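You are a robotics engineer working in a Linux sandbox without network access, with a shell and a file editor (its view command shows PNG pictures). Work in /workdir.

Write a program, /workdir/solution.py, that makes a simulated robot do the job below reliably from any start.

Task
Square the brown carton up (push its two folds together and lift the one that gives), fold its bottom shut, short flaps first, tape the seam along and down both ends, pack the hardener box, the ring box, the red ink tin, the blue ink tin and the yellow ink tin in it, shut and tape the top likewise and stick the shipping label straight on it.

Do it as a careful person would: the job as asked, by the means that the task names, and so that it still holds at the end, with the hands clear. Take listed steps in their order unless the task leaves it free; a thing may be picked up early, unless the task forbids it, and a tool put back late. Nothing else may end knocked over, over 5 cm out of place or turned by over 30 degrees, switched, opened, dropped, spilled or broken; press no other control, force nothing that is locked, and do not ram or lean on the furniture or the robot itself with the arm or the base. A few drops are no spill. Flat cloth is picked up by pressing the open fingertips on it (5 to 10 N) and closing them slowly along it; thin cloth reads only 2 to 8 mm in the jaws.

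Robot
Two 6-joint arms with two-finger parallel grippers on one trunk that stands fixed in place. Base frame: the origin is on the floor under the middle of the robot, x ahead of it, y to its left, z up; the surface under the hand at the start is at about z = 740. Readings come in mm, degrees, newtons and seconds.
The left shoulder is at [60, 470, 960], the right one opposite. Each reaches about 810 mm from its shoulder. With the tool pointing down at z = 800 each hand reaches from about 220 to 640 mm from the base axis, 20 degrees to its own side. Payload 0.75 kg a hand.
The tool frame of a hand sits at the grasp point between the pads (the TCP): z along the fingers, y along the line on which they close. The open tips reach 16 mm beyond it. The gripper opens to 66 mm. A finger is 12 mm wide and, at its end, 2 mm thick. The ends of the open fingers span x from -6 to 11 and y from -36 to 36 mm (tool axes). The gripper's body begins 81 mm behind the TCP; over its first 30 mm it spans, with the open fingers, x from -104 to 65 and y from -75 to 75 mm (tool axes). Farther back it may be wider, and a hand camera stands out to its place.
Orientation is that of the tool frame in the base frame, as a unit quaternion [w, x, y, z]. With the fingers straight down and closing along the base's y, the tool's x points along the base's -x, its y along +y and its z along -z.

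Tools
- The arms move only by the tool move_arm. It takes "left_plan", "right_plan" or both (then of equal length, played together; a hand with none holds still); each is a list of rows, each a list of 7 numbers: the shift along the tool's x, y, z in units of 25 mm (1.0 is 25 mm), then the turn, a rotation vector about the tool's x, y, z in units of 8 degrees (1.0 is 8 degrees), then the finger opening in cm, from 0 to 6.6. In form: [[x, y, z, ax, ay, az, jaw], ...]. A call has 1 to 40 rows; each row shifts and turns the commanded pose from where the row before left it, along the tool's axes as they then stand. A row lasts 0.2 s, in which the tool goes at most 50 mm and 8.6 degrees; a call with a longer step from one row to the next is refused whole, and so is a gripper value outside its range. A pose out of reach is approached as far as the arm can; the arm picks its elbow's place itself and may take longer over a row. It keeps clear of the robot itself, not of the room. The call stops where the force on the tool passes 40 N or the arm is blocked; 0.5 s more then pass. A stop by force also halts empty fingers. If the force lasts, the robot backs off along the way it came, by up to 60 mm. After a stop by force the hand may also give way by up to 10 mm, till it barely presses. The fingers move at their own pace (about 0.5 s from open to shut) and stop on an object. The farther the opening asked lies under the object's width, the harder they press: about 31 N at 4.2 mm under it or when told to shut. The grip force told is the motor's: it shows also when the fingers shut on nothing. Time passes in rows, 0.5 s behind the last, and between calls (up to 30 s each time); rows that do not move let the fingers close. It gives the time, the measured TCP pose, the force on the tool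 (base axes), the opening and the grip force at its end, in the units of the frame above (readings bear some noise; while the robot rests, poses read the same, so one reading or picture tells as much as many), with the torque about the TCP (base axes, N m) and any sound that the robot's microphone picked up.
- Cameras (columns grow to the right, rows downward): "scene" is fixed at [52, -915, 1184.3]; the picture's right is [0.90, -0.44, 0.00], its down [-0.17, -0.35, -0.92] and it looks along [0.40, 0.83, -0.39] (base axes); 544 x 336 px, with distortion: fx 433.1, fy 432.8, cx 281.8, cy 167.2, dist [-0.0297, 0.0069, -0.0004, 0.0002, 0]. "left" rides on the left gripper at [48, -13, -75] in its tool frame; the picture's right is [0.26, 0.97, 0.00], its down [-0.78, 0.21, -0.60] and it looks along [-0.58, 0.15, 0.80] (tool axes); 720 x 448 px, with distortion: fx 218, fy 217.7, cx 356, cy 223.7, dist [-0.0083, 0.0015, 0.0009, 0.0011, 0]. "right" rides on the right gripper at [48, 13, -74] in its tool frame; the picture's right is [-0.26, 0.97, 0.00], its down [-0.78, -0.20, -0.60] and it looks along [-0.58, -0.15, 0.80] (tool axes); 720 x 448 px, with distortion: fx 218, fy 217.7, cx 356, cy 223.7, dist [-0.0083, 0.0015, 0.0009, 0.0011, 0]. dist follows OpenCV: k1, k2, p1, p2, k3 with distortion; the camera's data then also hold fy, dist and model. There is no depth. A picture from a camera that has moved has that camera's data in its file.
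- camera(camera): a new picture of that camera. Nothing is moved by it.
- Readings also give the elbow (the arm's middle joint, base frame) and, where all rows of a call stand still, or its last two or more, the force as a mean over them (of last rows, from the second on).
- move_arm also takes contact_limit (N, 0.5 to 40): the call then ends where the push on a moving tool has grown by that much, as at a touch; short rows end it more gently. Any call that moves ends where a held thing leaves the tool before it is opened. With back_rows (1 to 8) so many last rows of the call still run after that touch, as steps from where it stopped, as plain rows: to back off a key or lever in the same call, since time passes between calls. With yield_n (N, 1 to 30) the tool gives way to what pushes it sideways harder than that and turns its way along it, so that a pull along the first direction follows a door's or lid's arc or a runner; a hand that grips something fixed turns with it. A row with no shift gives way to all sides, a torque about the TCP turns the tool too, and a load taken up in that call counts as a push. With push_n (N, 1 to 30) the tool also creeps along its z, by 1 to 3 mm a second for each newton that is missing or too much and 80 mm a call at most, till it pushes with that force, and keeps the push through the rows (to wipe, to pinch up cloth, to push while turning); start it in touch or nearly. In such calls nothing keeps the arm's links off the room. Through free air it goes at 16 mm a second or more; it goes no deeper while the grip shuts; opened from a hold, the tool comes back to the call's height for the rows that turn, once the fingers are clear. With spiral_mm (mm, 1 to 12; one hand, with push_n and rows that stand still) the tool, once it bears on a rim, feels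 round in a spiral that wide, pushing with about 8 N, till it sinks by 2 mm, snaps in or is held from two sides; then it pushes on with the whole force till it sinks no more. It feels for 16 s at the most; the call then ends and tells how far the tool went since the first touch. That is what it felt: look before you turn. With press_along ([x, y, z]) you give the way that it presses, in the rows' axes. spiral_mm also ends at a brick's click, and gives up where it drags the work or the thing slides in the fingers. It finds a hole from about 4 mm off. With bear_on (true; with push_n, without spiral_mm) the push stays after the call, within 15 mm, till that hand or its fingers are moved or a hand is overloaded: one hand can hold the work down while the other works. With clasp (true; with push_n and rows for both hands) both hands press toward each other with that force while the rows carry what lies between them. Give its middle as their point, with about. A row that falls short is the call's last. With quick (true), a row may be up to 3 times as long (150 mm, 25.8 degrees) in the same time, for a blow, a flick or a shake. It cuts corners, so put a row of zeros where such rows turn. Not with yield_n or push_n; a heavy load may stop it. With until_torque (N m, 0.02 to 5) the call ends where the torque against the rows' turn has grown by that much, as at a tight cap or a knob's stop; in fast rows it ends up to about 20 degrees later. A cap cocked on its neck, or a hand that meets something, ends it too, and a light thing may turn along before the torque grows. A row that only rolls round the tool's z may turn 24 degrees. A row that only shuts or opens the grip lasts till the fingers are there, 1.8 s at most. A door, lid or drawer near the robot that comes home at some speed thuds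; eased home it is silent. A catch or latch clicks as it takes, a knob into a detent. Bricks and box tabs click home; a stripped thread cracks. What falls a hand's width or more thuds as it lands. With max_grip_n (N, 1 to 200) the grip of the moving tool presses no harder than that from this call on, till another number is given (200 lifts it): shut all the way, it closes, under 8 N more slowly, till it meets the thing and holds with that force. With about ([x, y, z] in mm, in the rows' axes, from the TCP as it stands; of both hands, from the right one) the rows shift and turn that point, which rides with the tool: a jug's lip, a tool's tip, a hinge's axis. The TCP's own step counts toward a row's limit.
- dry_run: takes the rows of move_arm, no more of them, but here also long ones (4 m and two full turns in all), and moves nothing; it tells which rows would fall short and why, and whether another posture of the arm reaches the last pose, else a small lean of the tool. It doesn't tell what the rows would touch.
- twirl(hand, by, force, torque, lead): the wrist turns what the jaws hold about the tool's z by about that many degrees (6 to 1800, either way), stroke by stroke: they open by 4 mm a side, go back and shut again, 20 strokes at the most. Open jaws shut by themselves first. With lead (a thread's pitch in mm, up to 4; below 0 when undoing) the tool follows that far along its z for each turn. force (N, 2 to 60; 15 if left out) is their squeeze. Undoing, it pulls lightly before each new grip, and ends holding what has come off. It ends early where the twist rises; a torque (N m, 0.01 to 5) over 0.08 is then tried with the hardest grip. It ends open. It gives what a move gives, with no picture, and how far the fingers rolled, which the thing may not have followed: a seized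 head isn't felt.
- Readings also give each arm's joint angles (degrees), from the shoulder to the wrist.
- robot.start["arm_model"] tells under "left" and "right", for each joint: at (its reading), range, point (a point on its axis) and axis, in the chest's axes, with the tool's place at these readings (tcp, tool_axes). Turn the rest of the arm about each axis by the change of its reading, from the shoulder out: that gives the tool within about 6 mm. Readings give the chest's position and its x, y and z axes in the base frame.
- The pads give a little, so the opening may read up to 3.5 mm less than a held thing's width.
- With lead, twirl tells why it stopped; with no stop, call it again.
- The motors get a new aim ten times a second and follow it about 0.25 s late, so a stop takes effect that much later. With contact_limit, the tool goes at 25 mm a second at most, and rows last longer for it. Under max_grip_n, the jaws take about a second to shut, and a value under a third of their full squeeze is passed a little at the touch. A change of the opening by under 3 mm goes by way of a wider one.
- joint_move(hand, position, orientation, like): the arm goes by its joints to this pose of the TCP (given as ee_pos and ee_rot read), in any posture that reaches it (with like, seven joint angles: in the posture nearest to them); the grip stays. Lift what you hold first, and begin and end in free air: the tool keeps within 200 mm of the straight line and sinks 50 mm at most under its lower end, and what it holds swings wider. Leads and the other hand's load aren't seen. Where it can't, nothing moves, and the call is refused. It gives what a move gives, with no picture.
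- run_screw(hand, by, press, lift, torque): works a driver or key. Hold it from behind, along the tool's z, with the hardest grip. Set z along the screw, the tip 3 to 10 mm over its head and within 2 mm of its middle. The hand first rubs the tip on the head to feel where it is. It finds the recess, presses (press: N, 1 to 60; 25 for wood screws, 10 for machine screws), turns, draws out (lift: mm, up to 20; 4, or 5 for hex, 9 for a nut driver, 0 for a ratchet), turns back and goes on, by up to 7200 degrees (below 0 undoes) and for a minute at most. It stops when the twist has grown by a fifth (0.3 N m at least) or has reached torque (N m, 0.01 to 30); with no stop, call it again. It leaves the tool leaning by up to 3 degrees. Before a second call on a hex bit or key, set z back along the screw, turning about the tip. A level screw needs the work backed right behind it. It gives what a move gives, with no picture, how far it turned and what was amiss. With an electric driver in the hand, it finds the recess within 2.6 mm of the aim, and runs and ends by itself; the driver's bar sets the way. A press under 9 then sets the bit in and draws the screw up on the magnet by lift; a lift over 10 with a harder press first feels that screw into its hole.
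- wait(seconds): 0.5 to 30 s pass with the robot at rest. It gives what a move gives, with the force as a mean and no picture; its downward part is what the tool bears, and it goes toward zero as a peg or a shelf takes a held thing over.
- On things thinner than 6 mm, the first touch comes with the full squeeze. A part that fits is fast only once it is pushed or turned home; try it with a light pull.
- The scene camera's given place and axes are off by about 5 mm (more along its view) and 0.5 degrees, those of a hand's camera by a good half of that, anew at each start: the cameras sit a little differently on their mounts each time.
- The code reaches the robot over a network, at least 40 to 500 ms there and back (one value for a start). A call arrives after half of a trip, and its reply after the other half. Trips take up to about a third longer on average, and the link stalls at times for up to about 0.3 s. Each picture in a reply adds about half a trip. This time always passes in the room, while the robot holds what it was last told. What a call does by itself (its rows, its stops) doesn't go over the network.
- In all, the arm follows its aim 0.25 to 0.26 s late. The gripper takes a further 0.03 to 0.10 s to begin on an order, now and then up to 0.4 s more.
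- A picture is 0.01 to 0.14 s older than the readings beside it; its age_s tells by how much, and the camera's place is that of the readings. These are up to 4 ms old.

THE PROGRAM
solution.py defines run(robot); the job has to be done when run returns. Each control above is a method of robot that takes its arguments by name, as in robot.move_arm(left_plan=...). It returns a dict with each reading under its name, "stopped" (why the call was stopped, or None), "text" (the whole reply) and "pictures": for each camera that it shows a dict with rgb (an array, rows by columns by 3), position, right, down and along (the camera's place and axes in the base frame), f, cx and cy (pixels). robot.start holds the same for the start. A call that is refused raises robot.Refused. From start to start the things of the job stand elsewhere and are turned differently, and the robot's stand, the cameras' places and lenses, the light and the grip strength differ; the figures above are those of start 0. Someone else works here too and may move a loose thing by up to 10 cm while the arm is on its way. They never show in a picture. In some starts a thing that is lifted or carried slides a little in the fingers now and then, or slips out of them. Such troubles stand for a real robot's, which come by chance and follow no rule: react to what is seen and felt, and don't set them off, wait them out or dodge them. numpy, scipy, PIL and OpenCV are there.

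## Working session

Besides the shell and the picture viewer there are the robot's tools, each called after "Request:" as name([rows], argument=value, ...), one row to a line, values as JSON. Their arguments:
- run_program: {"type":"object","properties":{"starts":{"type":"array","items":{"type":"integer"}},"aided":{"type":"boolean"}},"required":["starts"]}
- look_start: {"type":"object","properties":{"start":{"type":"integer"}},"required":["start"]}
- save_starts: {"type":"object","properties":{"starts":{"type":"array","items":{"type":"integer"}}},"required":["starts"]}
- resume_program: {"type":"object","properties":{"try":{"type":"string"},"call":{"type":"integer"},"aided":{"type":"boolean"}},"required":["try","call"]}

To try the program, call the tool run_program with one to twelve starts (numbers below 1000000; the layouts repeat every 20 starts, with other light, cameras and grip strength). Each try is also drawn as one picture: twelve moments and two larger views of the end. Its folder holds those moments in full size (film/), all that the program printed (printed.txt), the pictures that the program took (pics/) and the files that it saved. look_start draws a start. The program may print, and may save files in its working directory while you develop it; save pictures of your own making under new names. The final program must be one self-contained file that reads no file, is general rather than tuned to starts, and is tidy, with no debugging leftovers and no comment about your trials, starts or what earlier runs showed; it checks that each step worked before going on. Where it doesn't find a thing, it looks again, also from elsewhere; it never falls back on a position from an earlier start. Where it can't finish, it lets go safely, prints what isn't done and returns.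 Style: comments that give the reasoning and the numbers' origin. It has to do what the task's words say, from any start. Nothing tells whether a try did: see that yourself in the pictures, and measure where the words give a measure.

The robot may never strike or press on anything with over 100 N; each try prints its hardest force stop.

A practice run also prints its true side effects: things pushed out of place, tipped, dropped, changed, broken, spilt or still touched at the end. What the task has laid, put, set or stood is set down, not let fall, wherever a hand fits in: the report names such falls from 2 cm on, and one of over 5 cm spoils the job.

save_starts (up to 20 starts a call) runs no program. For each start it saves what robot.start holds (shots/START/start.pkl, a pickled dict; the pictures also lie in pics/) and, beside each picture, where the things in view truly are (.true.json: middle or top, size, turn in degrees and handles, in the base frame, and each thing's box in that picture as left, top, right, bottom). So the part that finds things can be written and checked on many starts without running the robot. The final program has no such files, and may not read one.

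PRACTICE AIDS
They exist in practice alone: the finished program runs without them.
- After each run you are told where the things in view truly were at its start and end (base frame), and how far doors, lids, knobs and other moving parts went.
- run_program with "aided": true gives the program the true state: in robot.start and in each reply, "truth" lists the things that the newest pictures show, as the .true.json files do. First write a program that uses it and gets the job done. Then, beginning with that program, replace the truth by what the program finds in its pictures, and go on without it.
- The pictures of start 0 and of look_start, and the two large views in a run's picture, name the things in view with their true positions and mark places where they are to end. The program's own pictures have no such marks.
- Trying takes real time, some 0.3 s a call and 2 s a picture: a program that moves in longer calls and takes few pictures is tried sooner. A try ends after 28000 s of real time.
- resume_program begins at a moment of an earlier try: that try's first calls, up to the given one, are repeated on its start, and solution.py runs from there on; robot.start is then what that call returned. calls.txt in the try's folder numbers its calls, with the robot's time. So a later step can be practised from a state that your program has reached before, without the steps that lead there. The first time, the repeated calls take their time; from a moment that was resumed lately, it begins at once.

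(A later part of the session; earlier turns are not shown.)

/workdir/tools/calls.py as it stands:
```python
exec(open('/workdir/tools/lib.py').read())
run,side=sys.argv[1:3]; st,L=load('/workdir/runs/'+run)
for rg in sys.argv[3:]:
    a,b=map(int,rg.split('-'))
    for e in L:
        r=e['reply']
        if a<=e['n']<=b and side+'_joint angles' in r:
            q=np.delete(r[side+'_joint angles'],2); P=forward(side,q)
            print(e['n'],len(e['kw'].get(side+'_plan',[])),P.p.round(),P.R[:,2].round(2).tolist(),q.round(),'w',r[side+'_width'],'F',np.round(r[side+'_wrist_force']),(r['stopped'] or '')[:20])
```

```bash
cd /workdir && cat src/j_square.py; grep -n -A12 "Trouble" runs/082_start36/dev.txt | head -60 | cut -c1-200; cat runs/082_start36/printed.txt | head -30
```

```text
# ----------------------------------------------------------------------------------------------
# Squaring the carton up. Places are given in the flat carton's frame.
# ----------------------------------------------------------------------------------------------

# The way up: the end walls' angle, the push along the diagonal between the folds and the push
# down the right wall (N), and the leans of the left and of the right hand. The diagonal's lever
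# grows with the angle, so its push falls off. The push down the wall, well over the joints'
# friction, keeps the fingertips in the crease. The left hand leans away from the rising wall.
RISE = np.array([(2, 24, 0, 19, 18), (7, 23, 0, 19, 18), (13, 17, 0, 20, 18), (20, 10, 3, 22, 18), (30, 7, 5, 24, 18),
                 (45, 4, 7, 28, 17), (60, 3, 9, 32, 15), (72, 2.5, 10, 36, 13), (80, 2, 10, 40, 10), (88, 1.5, 10, 48, 8)])
# The four creases spring back by 45 degrees, so they are bent that far past square.
FOLDED, OVERBENT = 2.0, 135.0


def at_left_fold(flat, lean):
    """The toe stands on the table. At a lean of 19 degrees the heel is then as high as the crease."""
    return flat @ touching(vec(-110, 0, (TOE - HEEL)[0] * sin(lean)), attitude(lean, 180, 180), HEEL)


def at_right_fold(flat, angle):
    """The heel on the crease. In the flat carton the push has a lever of only 3.2 mm, and each
    millimetre that a fingertip is off its crease takes half a millimetre from that."""
    lean = np.interp(angle, RISE[:, 0], RISE[:, 4])
    return flat @ touching(vec(110 + 160 * cos(angle), 0, BOARD + 160 * sin(angle)), attitude(lean, 0, 0), HEEL)


def squaring_room(bench, flat):
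    rig, blocks = bench.rig, bench.blocks(bench.carton)
    swept = [part for angle in (FOLDED, OVERBENT) for part in lying(*flat.p[:2], flat.yaw, angle).blocks]
    room = min(gap_of_blocks(swept, [STAND_BLOCK, *blocks]), bench.inset(flat.p) - 70, bench.inset(flat @ (160 * X)) - 70)
    if room < 0:
        return room
    return min(room, ease(rig.left, [at_left_fold(flat, lean) for lean in RISE[[0, -1], 3]], blocks)[0],
               ease(rig.right, [at_right_fold(flat, angle) for angle in (FOLDED, 80, OVERBENT)], blocks)[0])


def squaring_place(bench, now):
    """Where both hands have room for the whole move, best square to the robot and close by."""
    options = []
    for flat in [now, *(on_table(*place) for place in product(range(300, 440, 20), range(-220, -50, 20), (-100, -90, -80)))]:
        way = np.hypot(np.linalg.norm(flat.p - now.p), flat.yaw - now.yaw)
        options.append((min(squaring_room(bench, flat), 22) - way / 25 + 4 * (flat is now), flat))
    return best(options, "square the carton up", -5)[0]


def drag_flat(bench, start, target, angle):
    """Slide the flat carton along with a hand on each half: fingertips grip better than the table.
    If it stands partly open, they press it flat again."""
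    rig, blocks, height = bench.rig, bench.blocks(bench.carton), 160 * sin(angle - FOLDED)
    grips, above = {}, {}
    for arm, x, z in ((rig.left, -80, 8), (rig.right, 200, 12)):
        options = []
        for y, lean, spin in product((0, -40, 40), (5, 20, 33), (0, 180)):
            azimuth = homeward(arm, start @ vec(x, y, z)) - start.yaw
            grip = touching(vec(x, y, z), attitude(lean, azimuth, azimuth + spin))
            room, q = ease(arm, [(start @ grip).moved((70 + height) * Z), start @ grip, target @ grip], blocks)
            options.append((min(room, 25) - lean / 10 - abs(y) / 20 - spin / 100, grip, q))
        grips[arm.side], above[arm.side] = best(options, "slide the carton along", -5)
    travel(rig, bench.blocks(), **above)
    if not bench.carton_stayed():
        return
    rig.move(step=12, **{side: [(start @ grip).moved(5 * Z), Press(start @ grip, -5 * Z)] for side, grip in grips.items()})
    rig.work(limit=4, within=13, **{side: [Press(start.toward(target, part) @ grip, -5 * Z) for part in (0.3, 0.65, 1)]
                                   for side, grip in grips.items()})
    rig.move(step=12, **{arm.side: [arm.pose, arm.pose.moved((60 + height) * Z)] for arm in rig.arms.values()})
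    if isinstance(bench.carton, Thing):
        bench.carton.pose = target
    else:
        sight_lying(bench, target, angle)


def rising(flat, angle, diagonal, downward, lean):
    """Both hands' goals for a line of RISE."""
    push = -diagonal * unit((220 + 160 * cos(angle), 0, 160 * sin(angle))) - downward * vec(cos(angle), 0, sin(angle))
    return (Press(at_left_fold(flat, lean), flat.R @ vec(-push[0], 0, -2 - diagonal / 7)),
            Press(at_right_fold(flat, angle), flat.R @ push))


def touch_crease(rig, crease, along):
    """The right heel comes up to its crease. The joints stick alike each time that they go the same
    way, so if it is too high, it goes that way again, lower. The table keeps it from being too low."""
    arm = rig.right
    for _ in range(4):
        rig.move(right=[crease.moved(15 * along), Press(crease, -2 * along)], step=4)
        miss = (arm.pose @ HEEL - crease @ HEEL)[2]
        note("heel", (miss,))
        if miss < 0.6:
            return
        arm.bias += arm.joints_for(crease.moved(-0.8 * miss * Z), arm.q) - arm.goal_q


def raise_walls(rig, flat, angle, harder, higher):
    """From above the two folds: push them together, lift the right one and take it over."""
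    along, left, right = flat.R[:, 0], rig.left, rig.right
    flat = flat.moved(higher * Z - 6 * along)       # the right hand shoves the carton against the left one
    stop, beside = Press(at_left_fold(flat, 19), -2 * Z), at_right_fold(flat, angle).moved(13 * along)
    rig.move(stop.moved(15 * Z), beside.moved(15 * Z), step=15)
    rig.settle(left, right)
    rig.move(stop, beside, step=5)
    bias = right.bias.copy()
    touch_crease(rig, at_right_fold(flat, angle), along)
    goals = [rising(flat, max(there, angle), diagonal + harder * (there < 10), downward, lean)
             for there, diagonal, downward, lean, _ in RISE[RISE[:, 0] > angle - 4]]
    for stretch, step in ((goals[:2], 3), (goals[2:], 6)):
        if stretch:
            rig.move(*map(list, zip(*stretch)), step=step)
            tell("rise", "scene")
        right.bias = bias
    # Pressed down with 10 N, the carton stays put without the left hand.
    stop, more = left.goal, -np.clip(10 - right.force[2], 0, 6) * Z
    rig.move(right=Press(right.goal, right.push + more))
    rig.move(left=stop.moved(6 * Z - 15 * along), step=4)
    rig.move(left=stop.moved(130 * Z - 170 * along))
    tell("alone", "scene")
    rig.move(right=[Press(at_right_fold(flat, over), more - push * Z) for over, push in ((100, 10), (115, 7))], step=6)
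    tell("115", "scene")
    rig.move(right=Press(at_right_fold(flat, OVERBENT), more - 4 * Z), step=3)
    rig.stay(right, 20)                     # held there, the creases set a little more
    tell("over", "scene")
    rig.move(right=[at_right_fold(flat, back).moved(up * Z) for back, up in ((120, 0), (105, 0), (95, 1), (88, 50))], step=8)


def as_it_lies(carton):
    """The frame under its front wall, and the angle of its end walls, which is seen to 2 degrees."""
    if isinstance(carton, Thing):
        return carton.pose, FOLDED
    angle = carton.shear + 90
    return on_table(*carton.wall(3).p[:2], carton.pose.yaw), angle if angle > FOLDED + 2.5 else FOLDED


def sight_lying(bench, flat, angle):
    bench.sight_carton(lambda numbers: lying(*numbers[:3], np.clip(numbers[3], FOLDED, 110)),
                       [[*flat.p[:2], flat.yaw, there] for there in (angle, 25)], [20, 25, 6, 25])


def square_up(bench):
    rig, failures = bench.rig, 0
    if isinstance(bench.carton, Carton):
        sight_lying(bench, *as_it_lies(bench.carton))
    for _ in range(12):
        flat, angle = as_it_lies(bench.carton)
        if angle > 74:                      # the short flaps, folded in between the walls, do the rest
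            return
        place = squaring_place(bench, flat)
        if place is not flat:
            drag_flat(bench, flat, place, angle)
            flat, angle = as_it_lies(bench.carton)
            if squaring_room(bench, flat) < 0:
                continue
        rig.left.jaw = rig.right.jaw = OPEN
        travel(rig, bench.blocks(), left=at_left_fold(flat, 22 + angle / 3).ahead(-90), right=at_right_fold(flat, angle).ahead(-80))
        if bench.carton_stayed():
            flat = as_it_lies(bench.carton)[0]
            bench.carton = lying(*flat.p[:2], flat.yaw, angle)
            raise_walls(rig, flat, angle, harder=min(3 * failures, 6), higher=(0, -1, 0.7)[failures % 3])
            sight_lying(bench, flat, 85)
            tell("squared")
            failures += 1
    raise Trouble("the carton does not stay square")
230:[439 796s] TROUBLE line  done pack pack_item set_down move <run_path>.Trouble: the left arm does not reach that far
231-[443 802s]  . look 19.97 [  2. -28. 131.  47.  72. -91.]
232-[444 803s]  . look 18.26 [62. 41. 38.  0. 93. -1.]
233-[447 804s]  . carton 0.94 [323. -54. -30.   0.   2.  -0. -26. -27.]
234-[447 804s] seen: L err[  0.   0. -16.] F[-0. -1. -1.] w66 R err[-0.7 -2.  -0.3] F[-3. -0. -2.] w66
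235-[447 804s]  . ring box 0.46 [ 42.3 -32.6 -44.8]
236-[447 804s]  . red ink tin 1.00 [-22.1 -48.7 -45.8]
237-[447 804s]  . pack the carton -0.32
238-[447 804s]  . take blue ink tin 11.30
239-[449 808s]  . blue ink tin 0.92 [-0.  -0.6  0. ]
240-[456 818s]  . way in 8.61 8.00 119.91
241-[460 819s]  . held 0.89 [ 0.4 -0.1 -0. ] -1.27
242-[460 819s]  . carton still 0.84 [ 0.1 -0.3  0.1]
243:[464 828s] TROUBLE line  done pack pack_item set_down move <run_path>.Trouble: the left arm does not reach that far
244-[468 833s]  . put the blue ink tin aside 27.22 P[475. 220. 740.]z[0.0, 0.0, 1.0]y89 [ 29.  32.  86.   7.  59. -65.]
245-[470 837s]  . held 0.93 [-0.1  0.2  0.5] -1.06
246-[478 849s]  . look 19.97 [  2. -28. 131.  47.  72. -91.]
247-[479 850s]  . look 17.90 [61.  8. 86.  1. 63. -2.]
248-[482 852s]  . carton 0.80 [327. -61. -30.   0.   2.  -0. -24. -29.]
249-[482 852s] seen: L err[ 0.7  2.6 -3.2] F[ 2. -2.  0.] w66 R err[-1.3 -2.2 -2.6] F[ 0. -1. -1.] w66
250-[482 852s]  . ring box 0.45 [ 40.5 -38.6 -44.8]
251-[482 852s]  . red ink tin 1.00 [-23.4 -50.2 -45.8]
252-[482 852s]  . pack the carton -0.09
253-[482 852s]  . take blue ink tin 14.30
254-[484 857s]  . blue ink tin 0.71 [0.7 1.1 0. ]
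255-[490 866s]  . way in 7.45 8.00 119.91
--
258:[501 881s] TROUBLE line  done pack pack_item set_down move <run_path>.Trouble: the left arm does not reach that far
259-[505 887s]  . look 19.98 [  0. -27. 131.  47.  74. -92.]
260-[506 888s]  . look 18.04 [61. 10. 84.  1. 63. -2.]
261-[509 890s]  . carton 0.79 [327. -61. -30.   1.   2.  -0. -23. -29.]
262-[509 890s] seen: L err[  1.3   0.7 -12.2] F[ 2. -4.  1.] w66 R err[-1.8 -0.9 -1.5] F[-3.  1. -1.] w66
263-[509 890s]  . ring box 0.43 [ 41.1 -38.8 -44.8]
264-[509 890s]  . red ink tin 0.96 [-23.  -50.5 -45.8]
265-[509 890s]  . pack the carton -0.09
266-[509 890s]  . take blue ink tin 9.11
267-[511 894s]  . blue ink tin 0.96 [ 0.6 -0.2  0. ]
268-[517 902s]  . way in 10.00 8.00 119.91
269-[521 904s]  . held 0.93 [-0.1  0.4  1. ] -2.38
270-[521 904s]  . carton still 0.92 [ 0.1 -0.2 -0. ]
271:[528 916s] TROUBLE line  done pack pack_item set_down move <run_path>.Trouble: the left arm does not reach that far
Trouble: the left arm does not reach that far.
Trouble: the left arm does not reach that far.
Trouble: the left arm does not reach that far.
Trouble: the left arm does not reach that far.
NOT DONE packed
```

```bash
cd /workdir && sed -n 222,230p runs/082_start36/dev.txt | cut -c1-200; python3 tools/calls.py 082_start36 left 430-441 | cut -c1-220; cat src/d_room.py
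```

```text
[420 767s] seen: L err[ 0.2 -0.1  2. ] F[-1.  1. -2.] w66 R err[-4.4 -2.5  0.3] F[ 0. -0.  0.] w66
[420 767s]  . ring box 0.45 [ 42.1 -31.  -44.8]
[420 767s]  . red ink tin 1.00 [-22.3 -49.1 -45.8]
[420 767s]  . take blue ink tin 13.71
[422 772s]  . blue ink tin 0.62 [ 1.7 -2.2  0. ]
[428 780s]  . way in 11.50 8.00 119.91
[432 784s]  . held 0.96 [0.4 0.1 1. ] -2.20
[432 784s]  . carton still 0.93 [-0.  -0.3  0.1]
[439 796s] TROUBLE line  done pack pack_item set_down move <run_path>.Trouble: the left arm does not reach that far
433 10 [314. -30. 833.] [-0.03, -0.03, -1.0] [ 62.  50.  54.   3.  75. -28.] w 49.8 F [ 1. -1.  1.] 
434 2 [315. -32. 836.] [-0.03, -0.03, -1.0] [ 62.  50.  54.   3.  75. -28.] w 49.8 F [-5.  7. -0.] 
435 2 [312. -32. 832.] [-0.03, -0.03, -1.0] [ 62.  50.  54.   3.  75. -28.] w 49.8 F [ 4. -8. -2.] 
436 9 [305. -43. 792.] [-0.03, -0.04, -1.0] [ 64.  55.  53.   3.  71. -27.] w 49.8 F [-2.  7. -0.] 
437 2 [306. -45. 785.] [-0.03, -0.04, -1.0] [ 64.  56.  53.   3.  70. -27.] w 49.8 F [0. 2. 3.] 
438 1 [306. -44. 784.] [-0.03, -0.04, -1.0] [ 64.  56.  53.   3.  70. -27.] w 58.7 F [ 0. -2.  2.] 
439 4 [305. -44. 809.] [-0.03, -0.04, -1.0] [ 64.  54.  52.   3.  74. -27.] w 58.7 F [ 1.  0. -3.] 
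440 1 [304. -42. 801.] [-0.04, -0.02, -1.0] [ 64.  55.  52.   3.  74. -27.] w 65.7 F [-0.  2.  2.] 
441 5 [304. -38. 834.] [-0.05, -0.01, -1.0] [ 63.  52.  50.   3.  79. -26.] w 65.7 F [-0. -0. -2.] 


# ----------------------------------------------------------------------------------------------
# Clearance: the arms are sets of balls, everything else a set of blocks.
# ----------------------------------------------------------------------------------------------

def block(frame, x, y, z):
    """A block from its extents along a frame's axes, as (pose of its middle, half sizes)."""
    low, high = np.sort(np.array([x, y, z], float), axis=1).T
    return frame @ Pose((low + high) / 2), (high - low) / 2


TABLE_BLOCK = block(Pose(), (0, 1500), (-1500, 1500), (TABLE - 300, TABLE))
STAND_BLOCK = block(Pose(), (-300, 170), (-700, 700), (500, 833))
ROBOT_BLOCKS = [STAND_BLOCK, *(block(Pose(at), (-45, 45), (-45, 45), (-130, 0)) for at in SHOULDER.values())]


def hand_balls(side, opening):
    """x, y, z and radius in the tool frame, measured in pictures of one hand by the other.
    The first FINGER_BALLS of them are the fingers."""
    balls = []
    for z, half_width, r in ((12, 7, 2.5), (3, 10, 4), (-10, 14, 6.5), (-28, 20, 10), (-52, 27, 14)):
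        balls += [(a * (half_width - r), b * (opening / 2 + r), z, r) for a in (-1, 1) for b in (-1, 1)]
    balls += [(x, y, -86, 14) for x in (-7, 7) for y in np.linspace(-65, 65, 9)]
    balls += [(x, y, z, 16) for x, z in ((-99, -111), (-104, -119), (-76, -122), (-78, -129)) for y in (-11, 11)]
    balls += [(-52, 0, -125, 16), (-12, 0, -115, 33), (30, 0, -90, 12), (52, 13 * MIRROR[side], -82, 14),
              (0, 0, -160, 38), (0, 0, -HAND, 40)]
    return np.array(balls, float)


FINGER_BALLS = 20


def arm_balls(side, q, opening, held=None):
    """The balls of the hand, of what it holds and of the two links, in the base frame."""
    tool, points, _ = chain(side, q)
    balls = hand_balls(side, opening)
    if held is not None:
        balls = np.vstack([balls, held])
    links = np.vstack([np.linspace(points[3], points[2], 7)[1:], np.linspace(points[2], points[1], 6)[1:4]])
    return np.vstack([np.column_stack([tool @ balls[:, :3], balls[:, 3]]),
                      np.column_stack([links, np.full(len(links), 40.0)])])


def gap_to_blocks(balls, blocks):
    if not blocks:
        return np.inf
    middles = np.array([pose.p for pose, _ in blocks])
    turns = np.array([pose.R for pose, _ in blocks])
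    halves = np.array([half for _, half in blocks])
    beyond = np.abs((balls[None, :, :3] - middles[:, None]) @ turns) - halves[:, None]
    distance = np.linalg.norm(np.maximum(beyond, 0), axis=2) + np.minimum(beyond.max(2), 0)
    return (distance - balls[:, 3]).min()


LATTICE = np.array(list(product((-1, 0, 1), repeat=3)), float)


def gap_of_blocks(blocks, others):
    """Between two sets of blocks, judged at the corners and at the middles of edges and faces."""
    def specks(these):
        return np.pad(np.vstack([pose @ (LATTICE * half) for pose, half in these]), ((0, 0), (0, 1)))

    return min(gap_to_blocks(specks(blocks), others), gap_to_blocks(specks(others), blocks))


def gap_between(balls, others):
    distance = np.linalg.norm(balls[:, None, :3] - others[None, :, :3], axis=2)
    return (distance - balls[:, None, 3] - others[None, :, 3]).min()


def ease(arm, poses, blocks, opening=OPEN, held=None, touched=(), others=None, near=None):
    """How freely an arm passes through tool poses: the least of its gaps (mm) and joint margins
    (degrees), with the joint angles at the first pose. The fingers may meet the `touched` blocks.
    Of the two wrist postures it takes the better, or the one nearest to `near`."""
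    first = inverse(arm.side, poses[0], near)
    flipped = np.r_[first[:3], wrap(first[3] + 180), -first[4], wrap(first[5] + 180)]
    best = None
    for start in ([first, flipped] if near is None else [first]):
        track = [start]
        for pose in poses[1:]:
            q = inverse(arm.side, pose, track[-1])
            track.append(track[-1] + wrap(q - track[-1]))
        # With the wrist straight, its two rolls line up and must spin to follow a small turn.
        margin = min(min(joint_margin(q - arm.offsets) - 4, abs(q[4])) for q in track)
        if best is None or margin > best[0] + 10 or margin > best[0] < 10:
            best = margin, track
    room, track = best
    for q in track:
        if room < -30:
            break
        balls = arm_balls(arm.side, q, opening, held)
        room = min(room, gap_to_blocks(balls, [*arm.fixtures, *blocks]),
                   gap_to_blocks(balls[FINGER_BALLS:], [TABLE_BLOCK, *touched]))
        if others is not None:
            room = min(room, gap_between(balls, others) - 10)
    return room, track[0]


# About how far the hand's farthest part goes (mm) for each degree of each joint.
SWEEP = vec(10, 10, 8, 3.5, 3.8, 2)


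def in_range(q):
    return np.clip(q, JOINT_MIN + 14, JOINT_MAX - 6)


def route(start, end, gap, wanted=25.0):
    """Joint angles (one row for each arm) to pass on the way from start to end so that gap(q)
    stays over `wanted`; near the two ends it may be as small as it is there. Two trees of free
    moves grow till they meet, and the way through them is then pulled tight, joint by joint."""
    ends = [(q, gap(q) - 2) for q in (start, end)]
    if gap(end) < 0:
        raise Trouble("an arm has no room where it should go")

    def apart(a, b):
        return np.linalg.norm((a - b) * SWEEP, axis=-1).max(-1)

    def clear(q):
        return gap(q) >= min(wanted, *(there + 0.1 * apart(q, at) for at, there in ends))

    def reach(a, b):
        last = a
        for q in np.linspace(a, b, int(apart(a, b) / 15) + 2)[1:]:
            if not clear(q):
                return last, False
            last = q
        return b, True

    def tightened(way):
        for part, k, joint in product((0.5, 1, 0.5, 0.3), range(1, len(way) - 1), np.ndindex(start.shape)):
            before, trial, after = way[k - 1], way[k].copy(), way[k + 1]
            slack = (before + after - 2 * trial)[joint] / 2
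            trial[joint] += part * slack
            if abs(part * slack) > 3 and clear(trial) and reach(trial, before)[1] and reach(trial, after)[1]:
                way[k] = trial
        return way

    if reach(start, end)[1]:
        return [end]
    chance = np.random.default_rng(0)
    trees = [[start]], [[end]]
    for k in range(1500):
        spread = min(10 + k / 3, 90)
        aim = chance.uniform(in_range(np.minimum(start, end) - spread), in_range(np.maximum(start, end) + spread))
        for tree in (trees[k % 2], trees[1 - k % 2]):
            branch = tree[np.argmin(apart(np.array([branch[-1] for branch in tree]), aim))]
            aim, met = reach(branch[-1], aim)
            tree.append(branch + [aim])
        if met:
            rest, way = trees[0][-1][1:] + trees[1][-1][-2::-1], [start]
            while rest:
                skip = next((i for i in range(len(rest) - 1, 0, -1) if reach(way[-1], rest[i])[1]), 0)
                way.append(rest[skip])
                rest = rest[skip + 1:]
            return tightened(way)[1:]
    raise Trouble("an arm finds no free way")


def balls_of(arm, q=None):
    q = arm.q if q is None else q
    return arm_balls(arm.side, q + arm.offsets, max(arm.jaw, arm.width), arm.held)


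def travel(rig, blocks, **ends):
    """Take one or both arms through free air to poses or to joint angles."""
    arms = [rig.arms[side] for side in ends]
    end = np.array([arm.joints_for(e) if isinstance(e, Pose) else e for arm, e in zip(arms, ends.values())])
    resting = [balls_of(arm) for arm in rig.arms.values() if arm not in arms]
    blocks = [TABLE_BLOCK, *rig.left.fixtures, *blocks]

    def gap(joints):
        moving = [balls_of(arm, q) for arm, q in zip(arms, joints)]
        return min(gap_to_blocks(np.vstack(moving), blocks), gap_between(*moving, *resting) - 10)

    def follow(way):
        pace = dict(step=22, turn=4.5) if any(arm.load for arm in arms) else {}
        stopped = rig.move(**pace, **{side: [joints[k] for joints in way] for k, side in enumerate(ends)})
        if stopped:
            raise Trouble(f"an arm was stopped on its way ({stopped})")

    now, way = np.array([arm.goal_q for arm in arms]), []
    for then in route(now, end, gap):
        # Rows cannot take a wrist through straight, so that bit is gone by the joints.
        bend = then[:, 4] - now[:, 4] + 1e-9
        straight, done = -now[:, 4] / bend, np.zeros((len(arms), 1))
        for k in np.argsort(straight):
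            if 0 < straight[k] < 1:
                done = np.maximum(done, straight[k] - 7 / abs(bend[k]))
                follow([*way, now + done * (then - now)])
                done[k], way = min(straight[k] + 7 / abs(bend[k]), 1), []
                rig.by_joints(arms[k], (now + done * (then - now))[k])
        now, way = then, [*way, then]
    follow(way)


def attitude(lean, azimuth, spin):
    """The tool pointing down, its x turned to the heading `spin`, then leaned so that its body
    goes toward the heading `azimuth`."""
    return rot(heading(azimuth + 90), lean) @ axes(-Z, heading(spin))


def homeward(arm, point):
    """The heading from a point to an arm's shoulder."""
    return atan2(*(SHOULDER[arm.side] - point)[1::-1])


def touching(point, R, contact=TIP * Z):
    """The tool pose of orientation R that brings the tool's point `contact` to a place."""
    return Pose(point - R @ contact, R)


def roomiest(options):
    """Of options that each begin with their room."""
    return max(options, key=lambda option: option[0], default=(-np.inf,))


def best(options, what, least=0.0):
    """What follows the room in the roomiest option."""
    choice = roomiest(options)
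    note(what, choice)
    if choice[0] < least:
        raise Trouble(f"there is no room to {what}")
    return choice[1:]
```

```bash
cd /workdir && grep -n "set_down" src/*.py; awk -F'[][ ]' '$2>=96 && $2<=135' runs/082_start36/dev.txt | cut -c1-200; python3 tools/calls.py 082_start36 right 101-112 | cut -c1-200;  python3 tools/calls.py 082_start36 left 104-109 | cut -c1-200; ls runs/082_start36/ | grep -E "c1(0|1)"
```

```text
src/i_items.py:107:def set_down(bench, pose, rise, sideways=np.zeros(3)):
src/i_items.py:162:        if set_down(bench, spot, 70):
src/n_pack.py:105:            if set_down(bench, frame @ pose, over_rim(slot), frame.R @ slot_pose(slot, mirror)[1]):
[96 153s] CHECKPOINT clear wall=138
[96 153s]  . square the carton up 4.02 P[ 330. -171.  740.]z[0.0, 0.0, 1.0]y-90
[100 159s]  . carton 0.81 [-0.5  1.1  0. ]
[105 166s]  . heel -1.76
[106 169s] rise: L err[ 0.7 -1.4 -0.4] F[ 0. 21.  6.] w64 R err[-0.7  2.6 -1.1] F[  1. -18.  -4.] w66
[107 176s] stopped: stopped in row 30 (right hand): the force on the tool passed its limit at 42 N (the readings are from after the stop); the commanded pose is now the measured one
[107 176s] rise: L err[0. 0. 0.] F[-2.  4.  2.] w64 R err[0. 0. 0.] F[1. 0. 1.] w66
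[110 180s] alone: L err[-0.5  0.   1.7] F[ 3. -3. -0.] w64 R err[-0.2 -4.2 -2.6] F[-2. -0. -0.] w66
[111 187s] 115: L err[-1.8  1.7  1.2] F[ 3. -2. -1.] w64 R err[  2.4 -10.1 -12. ] F[-3. -3.  1.] w66
[113 196s] over: L err[-2.1  2.2  1.5] F[ 2. -2. -1.] w64 R err[ 3.7 -8.5 -8.6] F[-2. -3.  1.] w66
[114 202s]  . look 19.24 [65.  1. 97.  2. 42. -3.]
[114 202s]  . look 19.59 [ -10.  -16.  115.   40.   88. -101.]
[118 204s]  . carton 0.18 [ 340. -152.  -92.   79.]
[118 204s]  . carton 0.94 [ 339. -151.  -91.    2.]
[118 204s] squared: L err[-3.1  2.6  2.9] F[ 0.  0. -2.] w64 R err[-3.4 -7.3 -1.3] F[ 3. -1.  1.] w66
[118 204s]  . square the carton up 0.81 P[ 340. -160.  740.]z[0.0, 0.0, 1.0]y-80
[118 204s]  . slide the carton along 14.14 P[-88.  -4.  21.]z[0.48, 0.25, -0.84]y-152 [63. 39. 82.  0. 26.  0.]
[118 204s]  . slide the carton along 22.66 P[201.  -1.  28.]z[-0.04, 0.08, -1.0]y-66 [ 23.   3. 133.  -0.  38.   0.]
[122 210s]  . carton still 0.82 [-0.2 -0.6 -0. ]
[124 214s]  . work 8.65 [-1.4  0.6 -0.7] [ 1.   1.3 -2.2]
[125 215s]  . work 9.20 [-2.8  0.7 -1.6] [ 1.3  1.9 -3.3]
[126 217s]  . work 8.82 [-3.4  0.8 -1.9] [ 1.2  2.  -3.3]
[127 219s]  . look 19.64 [66. 16. 91.  2. 33. -3.]
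[127 219s]  . look 19.19 [-22. -20. 132.  40.  80.  68.]
[131 225s]  . carton 0.91 [ 344. -161.  -81.    2.]
[131 225s]  . square the carton up 1.19 P[ 340. -160.  740.]z[0.0, 0.0, 1.0]y-80
[131 225s]  . slide the carton along 14.38 P[-88.  -3.  21.]z[0.52, 0.17, -0.84]y-162 [64. 40. 80. -0. 27.  0.]
[131 225s]  . slide the carton along 24.50 P[200.  -1.  28.]z[-0.02, 0.09, -1.0]y-79 [ 20.   8. 127.   0.  40.  -0.]
[135 232s]  . carton still 0.87 [ 0.5 -0.4 -0. ]
101 5 [ 323. -447.  774.] [-0.05, 0.3, -0.95] [  -8.   16.  137.   30.   36. -127.] w 65.9 F [ 0. -0.  1.] 
102 2 [ 325. -450.  774.] [-0.04, 0.28, -0.96] [  -8.   16.  137.   29.   35. -126.] w 65.9 F [-0.  0. -4.] 
103 2 [ 327. -452.  775.] [-0.04, 0.28, -0.96] [  -8.   16.  137.   28.   35. -126.] w 65.9 F [ 0. -0. -3.] 
104 3 [ 328. -451.  759.] [-0.04, 0.29, -0.96] [  -8.   19.  137.   31.   33. -129.] w 65.9 F [-2.  0.  2.] 
105 5 [ 324. -436.  757.] [-0.04, 0.29, -0.96] [  -5.   19.  138.   32.   32. -128.] w 65.9 F [ 2. -2. -4.] 
106 10 [ 324. -435.  772.] [-0.04, 0.28, -0.96] [  -4.   16.  138.   30.   33. -124.] w 65.9 F [  1. -18.  -4.] 
107 40 [ 336. -400.  896.] [0.01, 0.12, -0.99] [ 10.  -6. 130.   8.  54. -87.] w 65.9 F [1. 0. 1.] stopped in row 30 (r
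108 2 [ 336. -403.  894.] [0.01, 0.1, -1.0] [ 10.  -5. 130.   7.  54. -86.] w 65.9 F [-4. -1. -1.] 
109 0 [ 336. -404.  893.] [0.01, 0.1, -1.0] [ 10.  -5. 130.   7.  54. -86.] w 65.9 F [-3. -1.  0.] 
110 0 [ 336. -404.  893.] [0.01, 0.1, -1.0] [ 10.  -5. 130.   7.  54. -86.] w 65.9 F [-2. -0. -0.] 
111 33 [ 334. -221.  891.] [0.02, 0.05, -1.0] [ 42.   9. 112.   2.  56. -51.] w 65.9 F [-3. -3.  1.] 
112 19 [ 334. -174.  863.] [0.02, 0.06, -1.0] [ 47.  17. 107.   2.  53. -46.] w 65.9 F [-2. -2.  0.] 
104 3 [327. -48. 756.] [0.03, -0.31, -0.95] [ 60.  51.  71.  11.  42. -37.] w 64.4 F [-1.  4.  7.] 
105 0 [327. -48. 756.] [0.03, -0.31, -0.95] [ 60.  51.  71.  11.  42. -37.] w 64.6 F [-1.  6.  6.] 
106 10 [328. -48. 756.] [0.03, -0.31, -0.95] [ 60.  51.  70.  11.  43. -37.] w 64.4 F [ 0. 21.  6.] 
107 40 [334. -31. 756.] [0.01, -0.5, -0.87] [ 56.  46.  85.  36.  28. -65.] w 64.4 F [-2.  4.  2.] stopped in row 30 (r
108 0 [334. -31. 756.] [0.01, -0.5, -0.87] [ 56.  46.  85.  36.  28. -65.] w 64.4 F [-2.  2.  0.] 
109 4 [331. -18. 760.] [0.01, -0.5, -0.87] [ 55.  44.  88.  38.  27. -67.] w 64.4 F [ 2. -4. -3.] 
c100_scene.png
c116_left.png
c117_right.png
c118_scene.png
```

```bash
cd /workdir && for r in runs/082_start* runs/075_start* runs/071_start* runs/072_start* runs/073_start* runs/074_start*; do [ -f $r/dev.txt ] && grep -E "heel|rise:" $r/dev.txt | sed -e "s|^|$(basename $r) |" | cut -c1-150; done 2>/dev/null | head -90
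```

```text
082_start35 [96 140s]  . heel 0.83
082_start35 [97 142s]  . heel 0.56
082_start35 [98 144s] rise: L err[-0.9  0.7  2.3] F[-1. 23.  9.] w64 R err[3.2 3.6 1.4] F[  1. -18.  -3.] w66
082_start35 [99 153s] rise: L err[-0.8 -1.7  2.3] F[-3.  5. 11.] w64 R err[ 1.4 -3.1 -1.5] F[-2. -4. 14.] w66
082_start36 [105 166s]  . heel -1.76
082_start36 [106 169s] rise: L err[ 0.7 -1.4 -0.4] F[ 0. 21.  6.] w64 R err[-0.7  2.6 -1.1] F[  1. -18.  -4.] w66
082_start36 [107 176s] rise: L err[0. 0. 0.] F[-2.  4.  2.] w64 R err[0. 0. 0.] F[1. 0. 1.] w66
082_start36 [153 262s]  . heel 0.59
082_start36 [154 264s] rise: L err[-0.   0.1  0.7] F[-2. 19.  6.] w66 R err[-1.   4.1 -1. ] F[  6. -20.  -3.] w66
082_start36 [155 273s] rise: L err[0.1 0.8 1.4] F[-1.  5.  8.] w66 R err[ 1.2 -2.9  1.4] F[-5. -5. 15.] w66
082_start37 [114 167s]  . heel 0.59
082_start37 [115 169s] rise: L err[-0.8 -1.1  0.2] F[-7. 25.  3.] w64 R err[-1.8  5.1 -1.1] F[  7. -18.  -1.] w66
082_start37 [116 178s] rise: L err[ 0.6 -0.7  1. ] F[-0.  2.  5.] w64 R err[ 0.7 -2.6 -1.8] F[-5. -6. 12.] w66
082_start38 [129 188s]  . heel -0.46
082_start38 [130 191s] rise: L err[-2.3 -2.4  0.8] F[-3. 25.  3.] w64 R err[-0.7  2.1 -0.2] F[  2. -17.  -3.] w66
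082_start38 [131 200s] rise: L err[-3.  -1.1  1.4] F[0. 1. 4.] w66 R err[ 0.4 -1.8  0. ] F[-3. -5. 18.] w66
082_start39 [105 159s]  . heel 0.94
082_start39 [106 161s]  . heel 0.57
082_start39 [107 163s] rise: L err[-1.   0.4  1.5] F[-2. 22.  6.] w64 R err[0.8 4.3 0.8] F[ -0. -18.  -2.] w66
082_start39 [108 172s] rise: L err[-0.3 -0.9  2.4] F[-0.  4. 10.] w64 R err[ 1.7 -3.7 -0.8] F[-3. -4. 12.] w66
082_start51 [127 212s]  . heel -0.65
082_start51 [128 215s] rise: L err[0.6 0.7 1. ] F[-6. 25.  9.] w64 R err[-2.1  5.6 -0.9] F[  7. -17.  -2.] w66
082_start51 [129 224s] rise: L err[1.3 1.4 1.5] F[-2.  6.  9.] w64 R err[ 2.3 -6.2 -2.2] F[-5. -6. 14.] w66
082_start52 [114 188s]  . heel -1.03
082_start52 [115 190s] rise: L err[ 0.3  1.6 -0.3] F[-4. 23.  9.] w64 R err[-4.   7.  -4.9] F[  4. -18.  -2.] w66
082_start52 [116 199s] rise: L err[2.8 1.9 0.5] F[-2.  5.  8.] w64 R err[ 1.1 -2.  -1.9] F[-5. -6. 15.] w66
082_start53 [135 220s]  . heel 0.58
082_start53 [136 223s] rise: L err[ 0.6 -1.8  1. ] F[-1. 20.  5.] w64 R err[-3.7  5.1 -0.2] F[  2. -17.  -2.] w66
082_start53 [138 233s] rise: L err[-1.5 -2.8  1.4] F[-1.  4.  7.] w66 R err[ 0.5 -5.4 -2. ] F[-5. -6. 13.] w66
071_start32 [95 148s]  . heel 0.92
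071_start32 [96 150s]  . heel 0.74
071_start32 [97 153s]  . heel 0.03
071_start32 [99 155s] rise: L err[-0.5  1.3  0.2] F[-4. 22.  7.] w64 R err[-1.4  7.5 -1.9] F[  8. -18.  -2.] w66 | C[ 433. -150.  753.] y-79.0 W 6/6 B
071_start32 [101 164s] rise: L err[-0.8  1.2  1.3] F[-4.  6.  8.] w66 R err[ 2.3 -4.1 -1.9] F[-6. -6. 10.] w66 | C[419. -82. 826.] y-79.4 W 86/86 B 0 
072_start32 [98 150s]  . heel -2.40
072_start32 [99 152s]  . heel -1.70
072_start32 [100 154s]  . heel -1.02
072_start32 [101 156s]  . heel -1.51
072_start32 [102 159s] rise: L err[-1.9  1.4 -0.2] F[-6. 23.  6.] w64 R err[-5.5  7.7  2.1] F[  5. -17.  -1.] w66
072_start32 [103 168s] rise: L err[-1.6  0.8  0.7] F[-3.  4.  8.] w64 R err[-0.6 -9.1 -1.7] F[-5. -4.  7.] w66
```

```bash
cd /workdir; for r in runs/07[3-9]_start* runs/08*_start*; do [ -f $r/dev.txt ] && echo "$(basename $r) $(grep -E 'heel' $r/dev.txt | awk '{print $NF}' | tr '\n' ' ') | $(grep -c 'squared:' $r/dev.txt)"; done 2>/dev/null | grep -v "| 0"
```

```text
082_start35 0.83 0.56  | 1
082_start36 -1.76 0.59  | 2
082_start37 0.59  | 1
082_start38 -0.46  | 1
082_start39 0.94 0.57  | 1
082_start51 -0.65  | 1
082_start52 -1.03  | 1
082_start53 0.58  | 1
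```

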